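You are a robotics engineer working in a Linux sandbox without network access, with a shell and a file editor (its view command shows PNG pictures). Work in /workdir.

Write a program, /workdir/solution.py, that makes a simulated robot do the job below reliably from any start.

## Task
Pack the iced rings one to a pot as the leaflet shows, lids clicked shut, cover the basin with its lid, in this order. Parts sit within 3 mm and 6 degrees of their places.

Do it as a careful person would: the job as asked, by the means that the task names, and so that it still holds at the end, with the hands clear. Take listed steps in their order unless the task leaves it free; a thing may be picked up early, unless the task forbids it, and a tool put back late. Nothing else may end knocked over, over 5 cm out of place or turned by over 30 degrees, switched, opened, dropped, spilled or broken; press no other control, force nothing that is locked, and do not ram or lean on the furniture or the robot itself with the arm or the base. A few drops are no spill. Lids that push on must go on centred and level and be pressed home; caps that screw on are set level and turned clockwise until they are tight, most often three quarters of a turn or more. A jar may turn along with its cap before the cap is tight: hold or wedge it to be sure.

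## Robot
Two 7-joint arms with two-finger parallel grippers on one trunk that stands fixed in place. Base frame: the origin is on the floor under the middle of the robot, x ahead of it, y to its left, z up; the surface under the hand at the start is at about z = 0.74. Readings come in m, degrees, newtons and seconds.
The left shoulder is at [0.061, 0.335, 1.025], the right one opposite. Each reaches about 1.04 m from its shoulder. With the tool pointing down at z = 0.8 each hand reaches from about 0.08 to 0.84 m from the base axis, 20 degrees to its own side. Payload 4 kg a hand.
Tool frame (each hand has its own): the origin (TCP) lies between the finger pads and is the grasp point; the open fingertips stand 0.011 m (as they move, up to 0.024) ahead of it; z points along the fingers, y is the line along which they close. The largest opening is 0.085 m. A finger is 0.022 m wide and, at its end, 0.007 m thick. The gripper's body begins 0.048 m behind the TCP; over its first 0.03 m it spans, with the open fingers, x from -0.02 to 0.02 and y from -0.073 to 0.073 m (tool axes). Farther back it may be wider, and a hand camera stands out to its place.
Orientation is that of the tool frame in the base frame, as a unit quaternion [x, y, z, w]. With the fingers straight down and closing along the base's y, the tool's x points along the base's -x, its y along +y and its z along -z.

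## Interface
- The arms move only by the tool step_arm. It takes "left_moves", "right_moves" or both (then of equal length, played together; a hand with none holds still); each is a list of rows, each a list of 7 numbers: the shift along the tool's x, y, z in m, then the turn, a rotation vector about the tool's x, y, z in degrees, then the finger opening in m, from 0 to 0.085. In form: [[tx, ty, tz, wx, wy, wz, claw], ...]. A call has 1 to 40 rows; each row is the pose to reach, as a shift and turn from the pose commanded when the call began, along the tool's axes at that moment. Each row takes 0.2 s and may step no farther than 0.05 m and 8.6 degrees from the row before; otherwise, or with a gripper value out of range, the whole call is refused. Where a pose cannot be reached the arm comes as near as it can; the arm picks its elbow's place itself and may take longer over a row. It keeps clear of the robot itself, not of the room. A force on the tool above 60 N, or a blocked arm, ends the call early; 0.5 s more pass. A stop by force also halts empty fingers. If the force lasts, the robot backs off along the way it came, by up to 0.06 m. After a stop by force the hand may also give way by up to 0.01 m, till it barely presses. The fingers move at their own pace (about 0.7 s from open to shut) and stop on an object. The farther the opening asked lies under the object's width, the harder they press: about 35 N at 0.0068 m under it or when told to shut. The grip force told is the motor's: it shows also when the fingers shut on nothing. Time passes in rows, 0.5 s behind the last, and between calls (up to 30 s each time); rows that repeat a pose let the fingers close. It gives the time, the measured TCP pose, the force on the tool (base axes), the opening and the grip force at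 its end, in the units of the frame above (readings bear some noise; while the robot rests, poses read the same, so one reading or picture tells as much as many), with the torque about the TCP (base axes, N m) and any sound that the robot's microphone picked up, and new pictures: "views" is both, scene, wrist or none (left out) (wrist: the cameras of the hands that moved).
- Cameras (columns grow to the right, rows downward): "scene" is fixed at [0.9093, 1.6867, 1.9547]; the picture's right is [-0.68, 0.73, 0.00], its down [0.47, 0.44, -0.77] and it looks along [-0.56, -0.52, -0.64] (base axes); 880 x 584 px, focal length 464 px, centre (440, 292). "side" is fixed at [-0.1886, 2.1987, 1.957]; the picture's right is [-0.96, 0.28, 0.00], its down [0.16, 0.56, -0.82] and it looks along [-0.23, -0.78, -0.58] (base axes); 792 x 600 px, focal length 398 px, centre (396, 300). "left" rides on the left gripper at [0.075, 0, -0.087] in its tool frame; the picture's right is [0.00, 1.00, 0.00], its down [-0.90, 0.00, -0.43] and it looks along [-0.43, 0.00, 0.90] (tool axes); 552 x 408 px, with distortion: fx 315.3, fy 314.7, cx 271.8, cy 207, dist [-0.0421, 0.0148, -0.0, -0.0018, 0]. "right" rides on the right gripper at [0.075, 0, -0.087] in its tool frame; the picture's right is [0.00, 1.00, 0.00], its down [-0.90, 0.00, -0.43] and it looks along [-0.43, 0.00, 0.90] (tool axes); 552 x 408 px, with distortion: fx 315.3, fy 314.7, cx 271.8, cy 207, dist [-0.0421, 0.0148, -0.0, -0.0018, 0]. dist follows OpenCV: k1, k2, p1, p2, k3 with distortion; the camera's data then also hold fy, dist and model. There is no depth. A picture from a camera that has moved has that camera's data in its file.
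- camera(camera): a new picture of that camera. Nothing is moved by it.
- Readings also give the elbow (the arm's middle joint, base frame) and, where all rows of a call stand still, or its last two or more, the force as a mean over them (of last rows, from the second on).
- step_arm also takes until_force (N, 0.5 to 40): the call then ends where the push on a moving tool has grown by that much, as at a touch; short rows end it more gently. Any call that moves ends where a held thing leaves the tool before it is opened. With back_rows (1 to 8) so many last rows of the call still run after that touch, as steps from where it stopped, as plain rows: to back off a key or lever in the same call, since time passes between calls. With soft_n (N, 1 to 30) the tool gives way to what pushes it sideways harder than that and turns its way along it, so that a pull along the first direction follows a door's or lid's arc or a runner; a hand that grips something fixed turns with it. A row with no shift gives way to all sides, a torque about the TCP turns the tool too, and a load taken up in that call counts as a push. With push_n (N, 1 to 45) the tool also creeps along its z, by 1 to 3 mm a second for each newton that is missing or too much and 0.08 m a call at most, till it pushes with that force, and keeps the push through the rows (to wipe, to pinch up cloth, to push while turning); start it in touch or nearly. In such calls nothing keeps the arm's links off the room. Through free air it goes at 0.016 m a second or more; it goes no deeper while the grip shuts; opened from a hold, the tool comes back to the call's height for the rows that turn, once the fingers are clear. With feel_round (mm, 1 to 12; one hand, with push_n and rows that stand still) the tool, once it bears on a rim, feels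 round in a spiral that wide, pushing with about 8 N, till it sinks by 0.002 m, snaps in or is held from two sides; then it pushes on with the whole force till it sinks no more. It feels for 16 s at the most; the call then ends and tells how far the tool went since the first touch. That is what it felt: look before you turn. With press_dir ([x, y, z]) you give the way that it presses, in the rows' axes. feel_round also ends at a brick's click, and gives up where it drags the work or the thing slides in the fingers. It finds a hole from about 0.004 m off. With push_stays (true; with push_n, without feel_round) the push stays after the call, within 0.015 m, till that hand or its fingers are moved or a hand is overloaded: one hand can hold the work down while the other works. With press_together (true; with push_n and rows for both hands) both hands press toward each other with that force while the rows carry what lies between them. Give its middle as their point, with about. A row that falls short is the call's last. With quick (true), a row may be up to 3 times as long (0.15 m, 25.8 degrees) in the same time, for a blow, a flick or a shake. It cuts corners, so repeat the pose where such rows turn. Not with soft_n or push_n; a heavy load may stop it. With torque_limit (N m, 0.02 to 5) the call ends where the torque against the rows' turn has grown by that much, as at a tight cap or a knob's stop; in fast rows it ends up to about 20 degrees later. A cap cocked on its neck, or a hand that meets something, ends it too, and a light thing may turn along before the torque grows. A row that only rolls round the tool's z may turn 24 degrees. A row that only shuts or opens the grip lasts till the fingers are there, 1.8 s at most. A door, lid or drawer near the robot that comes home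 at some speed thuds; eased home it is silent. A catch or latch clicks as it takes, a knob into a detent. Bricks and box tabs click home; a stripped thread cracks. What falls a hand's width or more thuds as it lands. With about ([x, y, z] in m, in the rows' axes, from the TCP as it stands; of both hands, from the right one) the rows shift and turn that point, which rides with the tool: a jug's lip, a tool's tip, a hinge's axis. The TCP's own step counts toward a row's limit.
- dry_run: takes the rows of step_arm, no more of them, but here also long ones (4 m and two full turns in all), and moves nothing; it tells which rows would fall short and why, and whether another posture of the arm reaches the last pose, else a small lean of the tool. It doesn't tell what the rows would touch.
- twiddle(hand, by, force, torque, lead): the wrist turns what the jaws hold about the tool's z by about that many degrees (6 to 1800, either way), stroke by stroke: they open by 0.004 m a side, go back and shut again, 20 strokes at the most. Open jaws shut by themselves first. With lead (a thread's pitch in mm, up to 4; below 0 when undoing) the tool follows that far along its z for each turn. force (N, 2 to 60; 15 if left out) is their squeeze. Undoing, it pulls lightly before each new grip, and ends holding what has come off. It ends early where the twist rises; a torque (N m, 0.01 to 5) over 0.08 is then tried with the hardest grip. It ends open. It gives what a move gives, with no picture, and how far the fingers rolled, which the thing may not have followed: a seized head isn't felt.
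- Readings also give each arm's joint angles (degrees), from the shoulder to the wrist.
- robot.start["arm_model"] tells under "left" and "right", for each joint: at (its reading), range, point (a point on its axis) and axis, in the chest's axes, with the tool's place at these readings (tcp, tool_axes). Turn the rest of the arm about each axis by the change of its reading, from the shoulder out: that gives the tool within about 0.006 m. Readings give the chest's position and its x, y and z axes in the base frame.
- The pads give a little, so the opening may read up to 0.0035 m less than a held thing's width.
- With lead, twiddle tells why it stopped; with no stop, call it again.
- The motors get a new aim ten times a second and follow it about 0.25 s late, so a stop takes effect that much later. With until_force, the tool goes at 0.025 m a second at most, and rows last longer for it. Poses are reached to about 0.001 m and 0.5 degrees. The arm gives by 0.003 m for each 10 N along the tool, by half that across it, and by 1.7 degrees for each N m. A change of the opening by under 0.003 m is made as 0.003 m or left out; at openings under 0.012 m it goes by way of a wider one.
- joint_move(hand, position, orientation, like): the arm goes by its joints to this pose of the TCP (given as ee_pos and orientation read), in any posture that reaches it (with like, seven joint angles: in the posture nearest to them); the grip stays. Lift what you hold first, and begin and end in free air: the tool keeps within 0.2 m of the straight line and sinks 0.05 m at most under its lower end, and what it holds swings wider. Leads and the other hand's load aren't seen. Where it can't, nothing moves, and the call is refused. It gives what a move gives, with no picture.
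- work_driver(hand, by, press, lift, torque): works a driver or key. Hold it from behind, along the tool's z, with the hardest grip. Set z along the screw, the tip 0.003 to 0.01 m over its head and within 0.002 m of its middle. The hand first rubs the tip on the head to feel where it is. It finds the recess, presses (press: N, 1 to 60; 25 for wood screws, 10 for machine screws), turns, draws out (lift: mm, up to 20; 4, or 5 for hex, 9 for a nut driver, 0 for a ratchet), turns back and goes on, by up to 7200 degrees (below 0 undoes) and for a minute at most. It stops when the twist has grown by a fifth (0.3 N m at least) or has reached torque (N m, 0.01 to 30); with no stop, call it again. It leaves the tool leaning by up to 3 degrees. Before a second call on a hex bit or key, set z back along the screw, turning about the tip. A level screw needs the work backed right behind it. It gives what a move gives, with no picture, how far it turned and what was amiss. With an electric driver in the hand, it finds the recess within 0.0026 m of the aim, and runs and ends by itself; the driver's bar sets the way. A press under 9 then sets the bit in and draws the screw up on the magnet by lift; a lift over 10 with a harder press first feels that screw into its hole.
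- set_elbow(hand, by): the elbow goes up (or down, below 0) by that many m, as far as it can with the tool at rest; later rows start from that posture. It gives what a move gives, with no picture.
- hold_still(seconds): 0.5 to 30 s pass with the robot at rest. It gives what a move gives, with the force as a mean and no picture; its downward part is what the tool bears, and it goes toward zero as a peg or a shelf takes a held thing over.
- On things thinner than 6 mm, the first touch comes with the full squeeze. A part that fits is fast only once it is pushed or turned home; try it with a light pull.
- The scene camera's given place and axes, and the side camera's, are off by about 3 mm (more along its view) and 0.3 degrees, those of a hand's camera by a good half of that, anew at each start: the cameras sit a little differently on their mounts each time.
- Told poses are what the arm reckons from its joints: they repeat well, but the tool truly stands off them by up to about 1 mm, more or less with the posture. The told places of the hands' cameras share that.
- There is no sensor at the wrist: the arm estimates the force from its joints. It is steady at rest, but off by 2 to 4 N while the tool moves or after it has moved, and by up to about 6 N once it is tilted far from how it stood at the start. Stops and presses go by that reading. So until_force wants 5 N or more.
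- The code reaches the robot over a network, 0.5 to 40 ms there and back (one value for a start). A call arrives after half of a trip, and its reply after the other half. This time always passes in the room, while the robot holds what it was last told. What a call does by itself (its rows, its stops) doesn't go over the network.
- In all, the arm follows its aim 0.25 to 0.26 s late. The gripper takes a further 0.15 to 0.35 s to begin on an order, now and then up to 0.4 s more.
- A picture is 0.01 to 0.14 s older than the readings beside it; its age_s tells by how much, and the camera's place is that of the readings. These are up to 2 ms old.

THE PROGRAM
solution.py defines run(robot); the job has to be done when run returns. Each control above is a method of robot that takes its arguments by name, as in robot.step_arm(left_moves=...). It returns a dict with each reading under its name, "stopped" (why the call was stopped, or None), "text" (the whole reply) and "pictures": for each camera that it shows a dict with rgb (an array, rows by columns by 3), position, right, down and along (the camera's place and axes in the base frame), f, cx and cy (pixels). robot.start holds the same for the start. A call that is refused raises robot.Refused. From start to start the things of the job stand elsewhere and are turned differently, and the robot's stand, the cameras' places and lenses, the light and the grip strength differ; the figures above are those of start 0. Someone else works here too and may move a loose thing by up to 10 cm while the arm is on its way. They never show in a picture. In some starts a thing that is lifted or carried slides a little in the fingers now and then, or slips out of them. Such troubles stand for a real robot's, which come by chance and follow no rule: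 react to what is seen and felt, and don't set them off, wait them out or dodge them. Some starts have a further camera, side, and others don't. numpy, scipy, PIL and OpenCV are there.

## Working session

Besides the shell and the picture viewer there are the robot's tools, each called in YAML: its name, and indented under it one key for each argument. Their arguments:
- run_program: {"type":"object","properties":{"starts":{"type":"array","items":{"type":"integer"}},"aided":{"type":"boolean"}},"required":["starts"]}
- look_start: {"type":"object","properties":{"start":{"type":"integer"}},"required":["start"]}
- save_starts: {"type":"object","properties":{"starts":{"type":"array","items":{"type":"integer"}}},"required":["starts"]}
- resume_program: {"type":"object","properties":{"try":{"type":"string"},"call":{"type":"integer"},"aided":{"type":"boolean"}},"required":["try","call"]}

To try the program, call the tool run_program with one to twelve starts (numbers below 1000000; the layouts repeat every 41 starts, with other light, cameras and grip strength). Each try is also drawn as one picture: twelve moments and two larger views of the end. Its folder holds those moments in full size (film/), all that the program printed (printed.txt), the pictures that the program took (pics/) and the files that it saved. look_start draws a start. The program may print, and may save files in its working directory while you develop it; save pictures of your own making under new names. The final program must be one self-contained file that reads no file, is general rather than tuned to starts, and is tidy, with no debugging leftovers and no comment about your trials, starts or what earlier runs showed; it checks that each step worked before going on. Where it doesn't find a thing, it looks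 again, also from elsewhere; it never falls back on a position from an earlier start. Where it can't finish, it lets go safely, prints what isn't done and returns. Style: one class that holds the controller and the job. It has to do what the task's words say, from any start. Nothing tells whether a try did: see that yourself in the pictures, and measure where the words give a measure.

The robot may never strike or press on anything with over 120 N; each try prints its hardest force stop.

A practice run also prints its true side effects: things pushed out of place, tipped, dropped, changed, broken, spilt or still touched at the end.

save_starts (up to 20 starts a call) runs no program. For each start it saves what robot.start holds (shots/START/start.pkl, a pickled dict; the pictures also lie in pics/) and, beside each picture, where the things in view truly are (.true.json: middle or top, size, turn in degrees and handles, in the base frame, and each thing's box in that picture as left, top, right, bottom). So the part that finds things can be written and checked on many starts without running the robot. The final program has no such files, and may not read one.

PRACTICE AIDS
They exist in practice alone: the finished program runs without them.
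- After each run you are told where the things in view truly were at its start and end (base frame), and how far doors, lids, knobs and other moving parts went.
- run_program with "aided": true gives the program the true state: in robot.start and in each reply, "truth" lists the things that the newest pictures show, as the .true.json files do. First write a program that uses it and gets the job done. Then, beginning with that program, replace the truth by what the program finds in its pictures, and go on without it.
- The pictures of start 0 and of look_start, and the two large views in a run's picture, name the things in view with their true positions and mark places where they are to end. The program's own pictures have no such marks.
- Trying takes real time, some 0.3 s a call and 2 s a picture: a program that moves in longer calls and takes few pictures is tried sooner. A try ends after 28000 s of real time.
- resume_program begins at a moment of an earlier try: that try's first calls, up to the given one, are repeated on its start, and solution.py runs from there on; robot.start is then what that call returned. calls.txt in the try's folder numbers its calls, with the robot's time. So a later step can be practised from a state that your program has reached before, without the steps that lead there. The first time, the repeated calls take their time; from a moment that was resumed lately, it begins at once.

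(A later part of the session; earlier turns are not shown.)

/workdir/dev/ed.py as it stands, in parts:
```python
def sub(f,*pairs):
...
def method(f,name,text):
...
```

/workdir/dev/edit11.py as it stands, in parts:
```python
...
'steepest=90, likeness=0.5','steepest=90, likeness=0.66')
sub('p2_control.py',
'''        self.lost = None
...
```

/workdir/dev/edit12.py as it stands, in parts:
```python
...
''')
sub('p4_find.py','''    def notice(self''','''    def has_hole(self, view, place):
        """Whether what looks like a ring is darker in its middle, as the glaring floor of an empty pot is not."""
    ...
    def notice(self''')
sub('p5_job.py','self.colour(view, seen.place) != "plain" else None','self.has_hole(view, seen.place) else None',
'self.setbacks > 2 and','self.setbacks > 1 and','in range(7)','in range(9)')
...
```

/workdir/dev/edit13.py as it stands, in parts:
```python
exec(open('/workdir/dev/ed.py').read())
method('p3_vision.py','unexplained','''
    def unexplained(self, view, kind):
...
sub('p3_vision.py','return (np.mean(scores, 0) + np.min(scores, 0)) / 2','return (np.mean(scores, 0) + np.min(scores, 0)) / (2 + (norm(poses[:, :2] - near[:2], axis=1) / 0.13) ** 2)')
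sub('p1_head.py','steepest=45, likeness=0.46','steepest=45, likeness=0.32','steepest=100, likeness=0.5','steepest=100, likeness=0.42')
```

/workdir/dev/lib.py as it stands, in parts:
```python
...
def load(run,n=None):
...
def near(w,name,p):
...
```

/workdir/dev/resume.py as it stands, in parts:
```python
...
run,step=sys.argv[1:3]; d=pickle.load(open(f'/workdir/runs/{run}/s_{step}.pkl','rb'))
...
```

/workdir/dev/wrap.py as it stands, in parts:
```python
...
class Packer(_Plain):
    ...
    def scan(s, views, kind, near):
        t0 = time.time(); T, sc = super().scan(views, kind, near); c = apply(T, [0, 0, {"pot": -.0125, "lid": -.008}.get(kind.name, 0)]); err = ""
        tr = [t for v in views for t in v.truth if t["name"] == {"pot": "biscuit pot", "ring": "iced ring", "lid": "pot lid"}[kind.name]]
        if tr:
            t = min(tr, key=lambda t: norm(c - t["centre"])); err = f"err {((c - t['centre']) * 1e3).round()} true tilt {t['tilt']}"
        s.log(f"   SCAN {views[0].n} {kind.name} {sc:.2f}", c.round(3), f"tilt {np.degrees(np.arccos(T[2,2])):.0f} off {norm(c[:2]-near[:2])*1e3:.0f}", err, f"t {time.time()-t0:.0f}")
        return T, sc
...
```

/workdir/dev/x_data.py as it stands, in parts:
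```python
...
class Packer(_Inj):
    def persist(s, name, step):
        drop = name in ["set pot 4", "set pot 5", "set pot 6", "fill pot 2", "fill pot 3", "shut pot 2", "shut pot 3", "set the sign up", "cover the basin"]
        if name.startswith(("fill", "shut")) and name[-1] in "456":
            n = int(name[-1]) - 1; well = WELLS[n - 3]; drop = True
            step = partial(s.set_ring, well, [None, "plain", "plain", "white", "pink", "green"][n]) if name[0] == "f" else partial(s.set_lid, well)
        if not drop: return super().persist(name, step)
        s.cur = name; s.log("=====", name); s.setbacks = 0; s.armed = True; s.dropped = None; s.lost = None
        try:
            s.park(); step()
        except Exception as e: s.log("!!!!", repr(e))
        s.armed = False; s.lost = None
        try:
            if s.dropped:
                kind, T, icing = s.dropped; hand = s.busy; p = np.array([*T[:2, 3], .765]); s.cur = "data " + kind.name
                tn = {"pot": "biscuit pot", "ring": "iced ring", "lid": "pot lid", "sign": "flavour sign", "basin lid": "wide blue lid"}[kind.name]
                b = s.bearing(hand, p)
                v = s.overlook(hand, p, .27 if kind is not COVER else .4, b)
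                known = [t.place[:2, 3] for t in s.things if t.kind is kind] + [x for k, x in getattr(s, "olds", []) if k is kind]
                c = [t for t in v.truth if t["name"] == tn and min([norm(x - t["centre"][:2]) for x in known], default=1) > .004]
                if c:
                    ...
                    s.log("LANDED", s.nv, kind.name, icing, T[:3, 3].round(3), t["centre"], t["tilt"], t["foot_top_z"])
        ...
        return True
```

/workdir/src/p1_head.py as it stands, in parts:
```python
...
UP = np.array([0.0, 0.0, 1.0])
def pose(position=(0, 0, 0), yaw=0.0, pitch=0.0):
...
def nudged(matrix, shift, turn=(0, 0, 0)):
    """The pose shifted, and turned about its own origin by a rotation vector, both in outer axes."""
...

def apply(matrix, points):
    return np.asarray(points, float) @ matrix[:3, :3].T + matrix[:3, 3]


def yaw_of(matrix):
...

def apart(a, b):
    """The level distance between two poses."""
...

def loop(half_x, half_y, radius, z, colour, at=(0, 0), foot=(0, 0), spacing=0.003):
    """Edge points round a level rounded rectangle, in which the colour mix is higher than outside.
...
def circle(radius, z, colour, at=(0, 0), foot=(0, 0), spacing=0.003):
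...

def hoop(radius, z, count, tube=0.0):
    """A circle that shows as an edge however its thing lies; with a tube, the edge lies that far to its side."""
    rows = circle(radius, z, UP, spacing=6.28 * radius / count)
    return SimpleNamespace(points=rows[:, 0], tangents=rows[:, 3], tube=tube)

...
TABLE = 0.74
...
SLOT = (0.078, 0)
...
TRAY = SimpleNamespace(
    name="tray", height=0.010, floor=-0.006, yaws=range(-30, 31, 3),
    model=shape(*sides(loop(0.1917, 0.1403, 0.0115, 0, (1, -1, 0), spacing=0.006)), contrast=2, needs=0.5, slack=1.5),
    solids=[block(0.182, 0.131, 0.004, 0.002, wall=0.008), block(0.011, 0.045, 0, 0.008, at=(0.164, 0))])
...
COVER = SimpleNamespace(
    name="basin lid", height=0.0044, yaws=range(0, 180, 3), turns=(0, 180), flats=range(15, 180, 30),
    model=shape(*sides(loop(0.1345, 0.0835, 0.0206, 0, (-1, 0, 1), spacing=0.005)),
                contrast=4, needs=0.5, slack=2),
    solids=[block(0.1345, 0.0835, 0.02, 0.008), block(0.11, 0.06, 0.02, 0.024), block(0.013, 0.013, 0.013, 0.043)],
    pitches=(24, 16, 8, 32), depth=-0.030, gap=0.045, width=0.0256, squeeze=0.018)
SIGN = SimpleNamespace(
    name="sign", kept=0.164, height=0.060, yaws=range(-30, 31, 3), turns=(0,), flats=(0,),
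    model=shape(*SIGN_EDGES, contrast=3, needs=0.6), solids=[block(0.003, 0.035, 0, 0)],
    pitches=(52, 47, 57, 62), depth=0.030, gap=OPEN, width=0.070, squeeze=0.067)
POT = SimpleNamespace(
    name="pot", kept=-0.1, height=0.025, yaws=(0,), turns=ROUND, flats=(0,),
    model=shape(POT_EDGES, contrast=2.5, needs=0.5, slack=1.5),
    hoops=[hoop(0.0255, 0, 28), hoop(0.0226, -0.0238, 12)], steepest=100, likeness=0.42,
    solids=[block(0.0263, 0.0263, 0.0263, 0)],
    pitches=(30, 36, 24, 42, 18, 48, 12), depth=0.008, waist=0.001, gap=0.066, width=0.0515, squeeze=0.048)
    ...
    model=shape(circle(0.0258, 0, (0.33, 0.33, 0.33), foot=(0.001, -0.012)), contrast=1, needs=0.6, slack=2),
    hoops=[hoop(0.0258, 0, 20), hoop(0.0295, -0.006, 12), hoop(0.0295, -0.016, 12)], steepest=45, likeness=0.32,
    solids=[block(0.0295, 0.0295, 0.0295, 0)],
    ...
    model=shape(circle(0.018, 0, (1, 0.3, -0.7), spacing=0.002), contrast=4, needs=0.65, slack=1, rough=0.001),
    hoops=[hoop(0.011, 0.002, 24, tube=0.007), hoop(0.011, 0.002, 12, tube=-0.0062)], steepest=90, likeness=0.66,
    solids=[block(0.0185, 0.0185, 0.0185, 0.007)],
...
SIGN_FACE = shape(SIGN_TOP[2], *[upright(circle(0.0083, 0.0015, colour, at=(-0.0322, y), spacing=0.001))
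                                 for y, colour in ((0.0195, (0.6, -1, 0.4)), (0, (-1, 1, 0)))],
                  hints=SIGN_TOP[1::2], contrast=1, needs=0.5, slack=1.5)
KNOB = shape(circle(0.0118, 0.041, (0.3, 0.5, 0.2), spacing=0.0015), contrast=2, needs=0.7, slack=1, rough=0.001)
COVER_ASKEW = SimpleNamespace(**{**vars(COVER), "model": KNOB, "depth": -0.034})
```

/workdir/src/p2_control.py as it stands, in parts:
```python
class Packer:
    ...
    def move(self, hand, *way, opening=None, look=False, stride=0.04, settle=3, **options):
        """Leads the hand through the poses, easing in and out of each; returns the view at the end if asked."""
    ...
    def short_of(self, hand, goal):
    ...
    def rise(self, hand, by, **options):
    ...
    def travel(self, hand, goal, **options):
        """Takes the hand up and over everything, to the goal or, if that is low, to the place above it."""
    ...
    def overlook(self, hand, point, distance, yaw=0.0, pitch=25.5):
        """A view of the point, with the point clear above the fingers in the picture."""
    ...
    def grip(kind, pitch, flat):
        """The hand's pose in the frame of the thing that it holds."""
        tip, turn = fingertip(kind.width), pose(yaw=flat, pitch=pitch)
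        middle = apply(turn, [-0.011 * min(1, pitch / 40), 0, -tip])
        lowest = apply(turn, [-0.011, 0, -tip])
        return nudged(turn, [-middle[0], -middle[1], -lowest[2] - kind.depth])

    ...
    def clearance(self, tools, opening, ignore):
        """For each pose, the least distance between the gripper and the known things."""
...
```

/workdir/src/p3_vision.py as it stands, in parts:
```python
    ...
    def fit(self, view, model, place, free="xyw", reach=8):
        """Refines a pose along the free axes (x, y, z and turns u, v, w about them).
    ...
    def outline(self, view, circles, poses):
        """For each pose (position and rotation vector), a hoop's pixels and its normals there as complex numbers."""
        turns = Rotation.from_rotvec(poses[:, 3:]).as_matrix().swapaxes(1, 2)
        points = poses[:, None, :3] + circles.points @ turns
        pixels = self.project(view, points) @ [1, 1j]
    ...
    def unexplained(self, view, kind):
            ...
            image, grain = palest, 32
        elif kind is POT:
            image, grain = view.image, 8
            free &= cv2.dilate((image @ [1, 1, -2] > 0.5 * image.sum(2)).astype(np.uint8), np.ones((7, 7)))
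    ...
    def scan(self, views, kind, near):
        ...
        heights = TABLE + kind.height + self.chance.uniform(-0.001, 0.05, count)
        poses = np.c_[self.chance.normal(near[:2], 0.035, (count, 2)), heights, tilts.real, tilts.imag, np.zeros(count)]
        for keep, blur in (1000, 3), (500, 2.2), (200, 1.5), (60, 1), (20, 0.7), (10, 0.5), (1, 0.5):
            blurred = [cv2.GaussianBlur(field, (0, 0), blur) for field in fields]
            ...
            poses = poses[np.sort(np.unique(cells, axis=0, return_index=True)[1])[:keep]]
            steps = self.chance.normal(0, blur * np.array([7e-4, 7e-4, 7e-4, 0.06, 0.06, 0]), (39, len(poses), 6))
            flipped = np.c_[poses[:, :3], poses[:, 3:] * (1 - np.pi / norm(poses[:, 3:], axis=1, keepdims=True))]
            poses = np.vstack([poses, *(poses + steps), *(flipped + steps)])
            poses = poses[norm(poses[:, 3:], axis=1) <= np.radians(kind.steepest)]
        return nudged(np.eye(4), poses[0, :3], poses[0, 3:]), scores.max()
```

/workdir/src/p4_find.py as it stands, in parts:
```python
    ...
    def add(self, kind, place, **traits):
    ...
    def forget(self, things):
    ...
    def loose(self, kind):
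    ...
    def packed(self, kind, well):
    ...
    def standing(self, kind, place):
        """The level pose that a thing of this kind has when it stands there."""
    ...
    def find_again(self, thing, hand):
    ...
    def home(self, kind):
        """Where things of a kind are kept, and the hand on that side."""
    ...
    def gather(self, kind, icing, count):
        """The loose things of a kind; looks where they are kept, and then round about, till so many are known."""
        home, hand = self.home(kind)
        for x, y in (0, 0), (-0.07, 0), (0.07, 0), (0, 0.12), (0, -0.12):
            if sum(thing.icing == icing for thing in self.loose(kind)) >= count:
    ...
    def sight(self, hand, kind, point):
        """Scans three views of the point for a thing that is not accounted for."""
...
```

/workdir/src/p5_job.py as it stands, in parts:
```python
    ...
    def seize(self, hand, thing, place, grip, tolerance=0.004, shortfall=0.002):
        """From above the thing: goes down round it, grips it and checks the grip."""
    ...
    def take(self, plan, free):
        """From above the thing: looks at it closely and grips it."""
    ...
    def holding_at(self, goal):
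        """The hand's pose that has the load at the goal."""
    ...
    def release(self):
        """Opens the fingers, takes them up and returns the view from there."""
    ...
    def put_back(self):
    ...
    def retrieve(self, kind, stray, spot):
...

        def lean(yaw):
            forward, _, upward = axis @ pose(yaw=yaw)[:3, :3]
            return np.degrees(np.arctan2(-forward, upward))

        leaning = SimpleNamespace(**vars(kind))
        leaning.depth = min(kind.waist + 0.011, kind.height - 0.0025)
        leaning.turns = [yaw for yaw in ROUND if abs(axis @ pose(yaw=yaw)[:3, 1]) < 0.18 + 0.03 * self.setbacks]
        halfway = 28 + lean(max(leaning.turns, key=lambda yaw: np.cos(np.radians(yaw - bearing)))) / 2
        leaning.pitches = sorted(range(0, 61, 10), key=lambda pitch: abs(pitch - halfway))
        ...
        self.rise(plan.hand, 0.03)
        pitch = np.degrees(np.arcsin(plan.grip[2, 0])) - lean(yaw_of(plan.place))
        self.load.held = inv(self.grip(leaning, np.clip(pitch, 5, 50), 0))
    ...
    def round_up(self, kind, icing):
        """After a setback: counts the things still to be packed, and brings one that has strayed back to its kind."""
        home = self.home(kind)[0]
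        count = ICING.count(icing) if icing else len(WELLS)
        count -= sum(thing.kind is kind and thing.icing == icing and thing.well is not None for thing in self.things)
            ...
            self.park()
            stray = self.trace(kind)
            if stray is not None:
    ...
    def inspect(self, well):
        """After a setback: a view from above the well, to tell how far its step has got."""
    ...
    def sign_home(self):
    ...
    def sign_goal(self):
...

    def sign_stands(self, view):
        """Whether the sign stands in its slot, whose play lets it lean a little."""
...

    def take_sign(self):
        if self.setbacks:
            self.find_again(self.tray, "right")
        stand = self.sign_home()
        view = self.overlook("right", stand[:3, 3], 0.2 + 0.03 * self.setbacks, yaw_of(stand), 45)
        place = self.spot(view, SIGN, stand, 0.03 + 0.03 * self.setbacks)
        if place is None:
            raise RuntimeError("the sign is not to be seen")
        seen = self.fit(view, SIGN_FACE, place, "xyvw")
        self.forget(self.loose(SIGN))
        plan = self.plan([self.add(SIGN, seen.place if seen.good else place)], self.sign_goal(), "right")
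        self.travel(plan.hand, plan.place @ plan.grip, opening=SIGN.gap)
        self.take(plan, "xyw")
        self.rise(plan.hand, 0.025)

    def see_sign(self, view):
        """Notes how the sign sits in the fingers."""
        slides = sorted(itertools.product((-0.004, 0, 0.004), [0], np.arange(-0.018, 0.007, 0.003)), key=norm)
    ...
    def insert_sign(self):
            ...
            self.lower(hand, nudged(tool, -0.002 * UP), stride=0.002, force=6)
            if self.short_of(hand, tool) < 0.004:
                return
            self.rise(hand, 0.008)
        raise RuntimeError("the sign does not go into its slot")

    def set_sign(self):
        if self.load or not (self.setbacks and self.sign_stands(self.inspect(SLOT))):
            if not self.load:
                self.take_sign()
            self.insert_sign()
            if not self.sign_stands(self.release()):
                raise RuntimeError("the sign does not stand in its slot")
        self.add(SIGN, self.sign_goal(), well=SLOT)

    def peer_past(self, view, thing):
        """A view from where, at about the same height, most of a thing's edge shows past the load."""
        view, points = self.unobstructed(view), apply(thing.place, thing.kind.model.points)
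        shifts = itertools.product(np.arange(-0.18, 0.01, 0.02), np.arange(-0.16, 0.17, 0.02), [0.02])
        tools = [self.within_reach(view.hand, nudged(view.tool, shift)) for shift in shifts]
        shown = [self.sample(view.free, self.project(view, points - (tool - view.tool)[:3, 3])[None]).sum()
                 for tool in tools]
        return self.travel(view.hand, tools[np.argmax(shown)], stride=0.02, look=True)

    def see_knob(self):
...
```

```bash
cd /workdir && mkdir -p bak/b25 && cp src/* bak/b25/ && python3 - <<'EOF'
exec(open('/workdir/dev/ed.py').read())
sub('p1_head.py','''def hoop(radius, z, count, tube=0.0):
    """A circle that shows as an edge however its thing lies; with a tube, the edge lies that far to its side."""
    rows = circle(radius, z, UP, spacing=6.28 * radius / count)
''','''def hoop(radius, z, count, tube=0.0, at=(0, 0), half=None):
    """A loop that shows as an edge however its thing lies; with a tube, the edge lies that far to its side."""
    half = half or (radius, radius)
    rows = loop(*half, radius, z, UP, at, spacing=(4 * sum(half) - 1.72 * radius) / count)
''',
'''COVER_ASKEW = SimpleNamespace(**{**vars(COVER), "model": KNOB, "depth": -0.034})
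''','''COVER_ASKEW = SimpleNamespace(**{**vars(COVER), "model": KNOB, "depth": -0.034})
FALLEN_SIGN = SimpleNamespace(
    name="sign", height=0.0015, steepest=100, likeness=0.45, spins=True,
    hoops=[hoop(0, 0.0015, 26, half=(0.03, 0.035))]
    + [hoop(0.0083, 0.0015, 8.1, at=(-0.0022, y)) for y in (-0.0195, 0, 0.0195)])
''',
'steepest=100, likeness=0.42,','steepest=100, likeness=0.42, spins=False,',
'steepest=45, likeness=0.32,','steepest=45, likeness=0.32, spins=False,',
'steepest=90, likeness=0.66,','steepest=90, likeness=0.66, spins=False,')
sub('p2_control.py','''        middle = apply(turn, [-0.011 * min(1, pitch / 40), 0, -tip])
        lowest = apply(turn, [-0.011, 0, -tip])
''','''        middle = apply(turn, [-0.011 * np.clip(pitch / 40, -1, 1), 0, -tip])
        lowest = apply(turn, [-0.011 * np.sign(pitch), 0, -tip])
''')
sub('p3_vision.py','''        """For each pose (position and rotation vector), a hoop's pixels and its normals there as complex numbers."""
        turns = Rotation.from_rotvec(poses[:, 3:]).as_matrix().swapaxes(1, 2)
''','''        """For each pose (position, tilt and spin), a hoop's pixels and its normals there as complex numbers."""
        turns = tilted(poses[:, 3:]).as_matrix().swapaxes(1, 2)
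''',
'''        elif kind is POT:
''','''        elif kind is FALLEN_SIGN:
            image, grain = view.image, 8
        elif kind is POT:
''',
'''        poses = np.c_[self.chance.normal(near[:2], 0.035, (count, 2)), heights, tilts.real, tilts.imag, np.zeros(count)]
''','''        spins = self.chance.normal(np.pi * (np.arange(count) % 2), 0.5) * kind.spins
        poses = np.c_[self.chance.normal(near[:2], 0.035, (count, 2)), heights, tilts.real, tilts.imag, spins]
''',
'''0.06, 0.06, 0]), (39, len(poses), 6))
            flipped = np.c_[poses[:, :3], poses[:, 3:] * (1 - np.pi / norm(poses[:, 3:], axis=1, keepdims=True))]
''','''0.06, 0.06, 0.03 * kind.spins]), (39, len(poses), 6))
            flipped = np.c_[poses[:, :3], poses[:, 3:] * (1 - np.pi / norm(poses[:, 3:], axis=1, keepdims=True))]
            if kind.spins:
                flipped = poses + [0, 0, 0, 0, 0, np.pi]
''',
'poses = poses[norm(poses[:, 3:], axis=1) <=','poses = poses[norm(poses[:, 3:5], axis=1) <=',
'return nudged(np.eye(4), poses[0, :3], poses[0, 3:]), scores.max()','return nudged(np.eye(4), poses[0, :3], tilted(poses[0, 3:]).as_rotvec()), scores.max()')
sub('p1_head.py','''def apply(matrix, points):''','''def tilted(turns):
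    """The rotations that spin by the last entry about z and then tilt by the first two."""
    return Rotation.from_rotvec(turns * [1, 1, 0]) * Rotation.from_rotvec(turns * [0, 0, 1])


def apply(matrix, points):''')
method('p4_find.py','trace','''
    def trace(self, kind, hand, home):
        """The pose of a stray thing, sought round where it was last seen and round its home."""
        shifts = [(0, 0, 0)] + [pose(yaw=angle)[:3, 0] * 0.09 for angle in range(0, 360, 60)]
        best, most = None, 0.6 * kind.likeness
        for middle, shift in itertools.product((self.last_seen, home), shifts):
            point = np.array([*middle[:2, 3], TABLE + 0.025]) + shift
            if point[1] > self.rightmost:
                place, likeness = self.sight(hand, kind, point)
                if likeness > most and apart(place, pose(point)) > 0.02:
                    place, likeness = max((place, likeness), self.sight(hand, kind, place[:3, 3]), key=lambda x: x[1])
                if likeness > most:
                    best, most = place, likeness
            if most > kind.likeness:
                break
        return best
''')
sub('p5_job.py','''        home = self.home(kind)[0]
        count''','''        home, hand = self.home(kind)
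        count''','stray = self.trace(kind)','stray = self.trace(kind, hand, home.place @ pose((kind.kept, 0, 0)))')
method('p5_job.py','sign_stands','''
    def slotted(self, view):
        """The sign's pose if it stands in its slot, whose play lets it lean a little."""
        for lean in (0, -4.5, 4.5):
            goal = self.sign_goal() @ pose((0, 0, -0.055), pitch=lean) @ pose((0, 0, 0.055))
            seen = self.fit(view, SIGN_FACE, goal, "xy", reach=5)
            if seen.good and seen.shown > 0.6 and apart(seen.place, goal) < 0.0025:
                return goal
        return None

    def trace_sign(self):
        fallen = self.trace(FALLEN_SIGN, "right", self.sign_home())
        if fallen is None:
            raise RuntimeError("the sign is not to be seen")
        self.last_seen = fallen
        return fallen @ pose((SIGN.height / 2, 0, 0), pitch=-90) @ pose(yaw=180 * (fallen[1, 1] < 0))

    def plan_sign(self, sign, pitches, downs):
        """The best grip on a sign's side edges, so far down from its top, or None if there is no room for any."""
        kind = SimpleNamespace(**{**vars(SIGN), "pitches": pitches, "depth": 0})
        things = []
        for down in downs:
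            place = pose(apply(sign, (0, 0, -down)), yaw_of(sign))
            room = place[2, 3] - self.standing(FALLEN_SIGN, place)[2, 3]
            things.append(SimpleNamespace(kind=kind, place=nudged(place, -np.clip(room, 0.001, 0.007) * UP)))
        try:
            plan = self.plan(things, None, "right")
        except RuntimeError:
            return None
        return plan

    def regrip_sign(self, sign):
        """Grips the sign however it lies. Unless that grip suits the slot, lays it on the tray in a better way.

        From flat on its face it is stood up and tipped onto its back, and from there it can be taken for the slot.
        """
        lean = lean_of(sign[:3, 2], yaw_of(sign))
        plan = self.plan_sign(sign, [lean + pitch for pitch in SIGN.pitches if -42 < lean + pitch < 66], (0.02, 0.012))
        suits = plan and self.clearance([plan.place @ plan.grip], SIGN.gap, None)[0] > 0
        if not suits:
            pitches = range(65, 0, -10) if lean > -30 else (25, 35, 15, 45, 5)
            plan = self.plan_sign(sign, pitches, (0.02, 0.012, 0.03, 0.04, 0.05))
        if plan is None:
            raise RuntimeError("no hand reaches the sign")
        self.travel(plan.hand, plan.place @ plan.grip, opening=SIGN.gap)
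        self.seize(plan.hand, self.add(SIGN, sign), plan.place, plan.grip, shortfall=0.008)
        self.load.held = self.load.held @ inv(plan.place) @ sign
        self.rise(plan.hand, 0.025)
        if not suits:
            upright = lean_of(plan.grip[:3, 2], 0) - lean
            pitch, along = (max(upright - 90, -38), -0.13) if upright > -30 else (upright + 90, 0.11)
            tool = pose(yaw=-25, pitch=pitch)
            spot = apply(self.tray.place, (along, 0.02, TRAY.floor + 0.003))
            self.load.source = nudged(tool, spot - apply(tool @ self.load.held, (0, 0, -SIGN.height)))
            self.last_seen = pose(spot) @ pose(yaw=-25) @ pose((-0.03 * np.sign(along), 0, 0))
            self.put_back()
''')
sub('p1_head.py','''def apart(a, b):''','''def lean_of(axis, yaw):
    """How far an axis leans back from upright, for one who looks along that yaw."""
    forward, _, upward = axis @ pose(yaw=yaw)[:3, :3]
    return np.degrees(np.arctan2(-forward, upward))


def apart(a, b):''')
sub('p5_job.py','''
        def lean(yaw):
            forward, _, upward = axis @ pose(yaw=yaw)[:3, :3]
            return np.degrees(np.arctan2(-forward, upward))

''','',
'28 + lean(max(','28 + lean_of(axis, max(',
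'np.degrees(np.arcsin(plan.grip[2, 0])) - lean(yaw_of(plan.place))','lean_of(plan.grip[:3, 2], 0) - lean_of(axis, yaw_of(plan.place))',
'''            if self.short_of(hand, tool) < 0.004:
                return
''','''            if self.short_of(hand, tool) < 0.004:
                self.move(hand, nudged(self.tool(hand), 0.0012 * UP))
                return
''')
method('p5_job.py','take_sign','''
    def take_sign(self):
        """Takes the sign from its stand, if it is there."""
        if self.setbacks:
            self.find_again(self.tray, "right")
        stand = self.sign_home()
        view = self.overlook("right", stand[:3, 3], 0.2 + 0.03 * self.setbacks, yaw_of(stand), 45)
        place = self.spot(view, SIGN, stand, 0.03 + 0.03 * self.setbacks)
        self.forget(self.loose(SIGN))
        self.last_seen = stand
        if place is not None:
            seen = self.fit(view, SIGN_FACE, place, "xyvw")
            plan = self.plan([self.add(SIGN, seen.place if seen.good else place)], self.sign_goal(), "right")
            self.travel(plan.hand, plan.place @ plan.grip, opening=SIGN.gap)
            self.take(plan, "xyw")
            self.rise(plan.hand, 0.025)
''')
method('p5_job.py','set_sign','''
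    def set_sign(self):
        if not any(thing.kind is SIGN for thing in self.taken):
            self.take_sign()
        sign = None if self.load else self.slotted(self.inspect(SLOT))
        for attempt in range(6):
            if sign is not None and (apart(sign, self.sign_goal()) < 0.001 or attempt > 1):
                self.add(SIGN, sign, well=SLOT)
                return
            if not self.load:
                self.regrip_sign(self.trace_sign() if sign is None else sign)
            if self.load:
                self.insert_sign()
                self.last_seen = self.sign_goal()
                sign = self.slotted(self.release())
                sign = self.slotted(self.inspect(SLOT)) if sign is None else sign
        raise RuntimeError("the sign does not stand in its slot")
''')
s=open('/workdir/dev/wrap.py').read()
s=s.replace('"lid": "pot lid"}[kind.name]','"lid": "pot lid", "sign": "flavour sign", "basin lid": "wide blue lid"}[kind.name]')
open('/workdir/dev/wrap.py','w').write(s)
EOF
cat > dev/x_p.py <<'EOF'
ARM=("none",)
_R = Packer
class Packer(_R):
    def persist(s, name, step):
        if name != "set the sign up" or s.skip not in (None, name): return super().persist(name, step)
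        for i in range(REPS):
            def again():
                if not s.setbacks:
                    s.armed = True
                    if i:
                        s.forget([s.packed(SIGN, SLOT)]); s.regrip_sign(s.sign_goal())
                        T = s.holding_at(s.sign_home()); s.armed = False
                        s.travel(s.load.hand, T); s.armed = True
                step()
            if not super().persist(name, again): return False
        return True
EOF
cat dev/x_inj.py dev/x_p.py > dev/x_all.py; echo "REPS=6" >> dev/x_all.py; X=dev/x_all.py python3 dev/resume.py 025_start38 set_the_sign_up cover_the_basin
```

```text
1478 solution.py
['318 899.9 s step_arm']
```

```bash
cd /workdir; ls; wc -l src/*.py; cat build.sh; cat dev/x_all.py; cat dev/x_inj.py
```

```text
bak
build.sh
dev
pics
runs
shots
solution.py
src
start0
v
  239 src/p1_head.py
  204 src/p2_control.py
  203 src/p3_vision.py
  199 src/p4_find.py
  495 src/p5_job.py
 1340 total
#!/bin/bash
cd /workdir; cat src/p1_head.py src/p2_control.py src/p3_vision.py src/p4_find.py src/p5_job.py > dev/clean.py
if [ "$1" = clean ]; then cp dev/clean.py solution.py; else cat dev/clean.py dev/wrap.py $1 > solution.py; fi
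python3 -c "exec(open('/workdir/solution.py').read())" && wc -l solution.py


_Base = Packer
class Packer(_Base):
    """Drops things on purpose, to practise the recovery."""
    def __init__(s, robot):
        super().__init__(robot); s.armed = False
        s.rng = np.random.default_rng(int(abs(robot.start["left_ee_pos"][0] * 1e4 + robot.start["right_ee_pos"][1] * 1e5)) + globals().get("SEED", 0))
    def play(s, hand, poses, **o):
        if s.armed and s.load and s.who().endswith("travel") and len(poses) > 11:
            s.armed = False
            k = int(s.rng.integers(2, len(poses) - 5))
            if s.rng.random() < .25 and s.load.thing.kind in (POT, LID, RING):
                return super().play(hand, poses, **o) or setattr(s, "armed", "late")
            return s.drop(hand, poses, k)
        if s.armed == "late" and s.load and s.who().endswith("travel"):
            s.armed = False
            return s.drop(hand, poses, int(s.rng.integers(0, 3)))
        return super().play(hand, poses, **o)
    def drop(s, hand, poses, k):
        poses = poses[:k + 4]; axes = (s.aim[hand] @ FLIP)[:3, :3]
        rows = [[*map(float, a @ axes), *map(float, np.degrees(b @ axes)), float(min(OPEN, s.opening[hand] + (0.014 if i >= k else 0)))] for i, (a, b) in enumerate(change(s.aim[hand], g) for g in poses)]
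        s.state = s.robot.step_arm(**{hand + "_moves": rows}, views="none"); s.aim[hand] = s.tool(hand)
        s.dropped = (s.load.thing.kind, poses[k] @ s.load.held, s.load.thing.icing)
        s.log("DROP", s.load.thing.kind.name, s.dropped[1][:3, 3].round(3))
        s.opening[hand] = min(OPEN, s.opening[hand] + 0.014)
        return _Base.play(s, hand, [s.aim[hand]] * 2, views="none")
ARM=("none",)
_R = Packer
class Packer(_R):
    def persist(s, name, step):
        if name != "set the sign up" or s.skip not in (None, name): return super().persist(name, step)
        for i in range(REPS):
            def again():
                if not s.setbacks:
                    s.armed = True
                    if i:
                        s.forget([s.packed(SIGN, SLOT)]); s.regrip_sign(s.sign_goal())
                        T = s.holding_at(s.sign_home()); s.armed = False
                        s.travel(s.load.hand, T); s.armed = True
                step()
            if not super().persist(name, again): return False
        return True
REPS=6


_Base = Packer
class Packer(_Base):
    """Drops things on purpose, to practise the recovery."""
    def __init__(s, robot):
        super().__init__(robot); s.armed = False
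        s.rng = np.random.default_rng(int(abs(robot.start["left_ee_pos"][0] * 1e4 + robot.start["right_ee_pos"][1] * 1e5)) + globals().get("SEED", 0))
    def play(s, hand, poses, **o):
        if s.armed and s.load and s.who().endswith("travel") and len(poses) > 11:
            s.armed = False
            k = int(s.rng.integers(2, len(poses) - 5))
            if s.rng.random() < .25 and s.load.thing.kind in (POT, LID, RING):
                return super().play(hand, poses, **o) or setattr(s, "armed", "late")
            return s.drop(hand, poses, k)
        if s.armed == "late" and s.load and s.who().endswith("travel"):
            s.armed = False
            return s.drop(hand, poses, int(s.rng.integers(0, 3)))
        return super().play(hand, poses, **o)
    def drop(s, hand, poses, k):
        poses = poses[:k + 4]; axes = (s.aim[hand] @ FLIP)[:3, :3]
        rows = [[*map(float, a @ axes), *map(float, np.degrees(b @ axes)), float(min(OPEN, s.opening[hand] + (0.014 if i >= k else 0)))] for i, (a, b) in enumerate(change(s.aim[hand], g) for g in poses)]
        s.state = s.robot.step_arm(**{hand + "_moves": rows}, views="none"); s.aim[hand] = s.tool(hand)
        s.dropped = (s.load.thing.kind, poses[k] @ s.load.held, s.load.thing.icing)
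        s.log("DROP", s.load.thing.kind.name, s.dropped[1][:3, 3].round(3))
        s.opening[hand] = min(OPEN, s.opening[hand] + 0.014)
        return _Base.play(s, hand, [s.aim[hand]] * 2, views="none")
```

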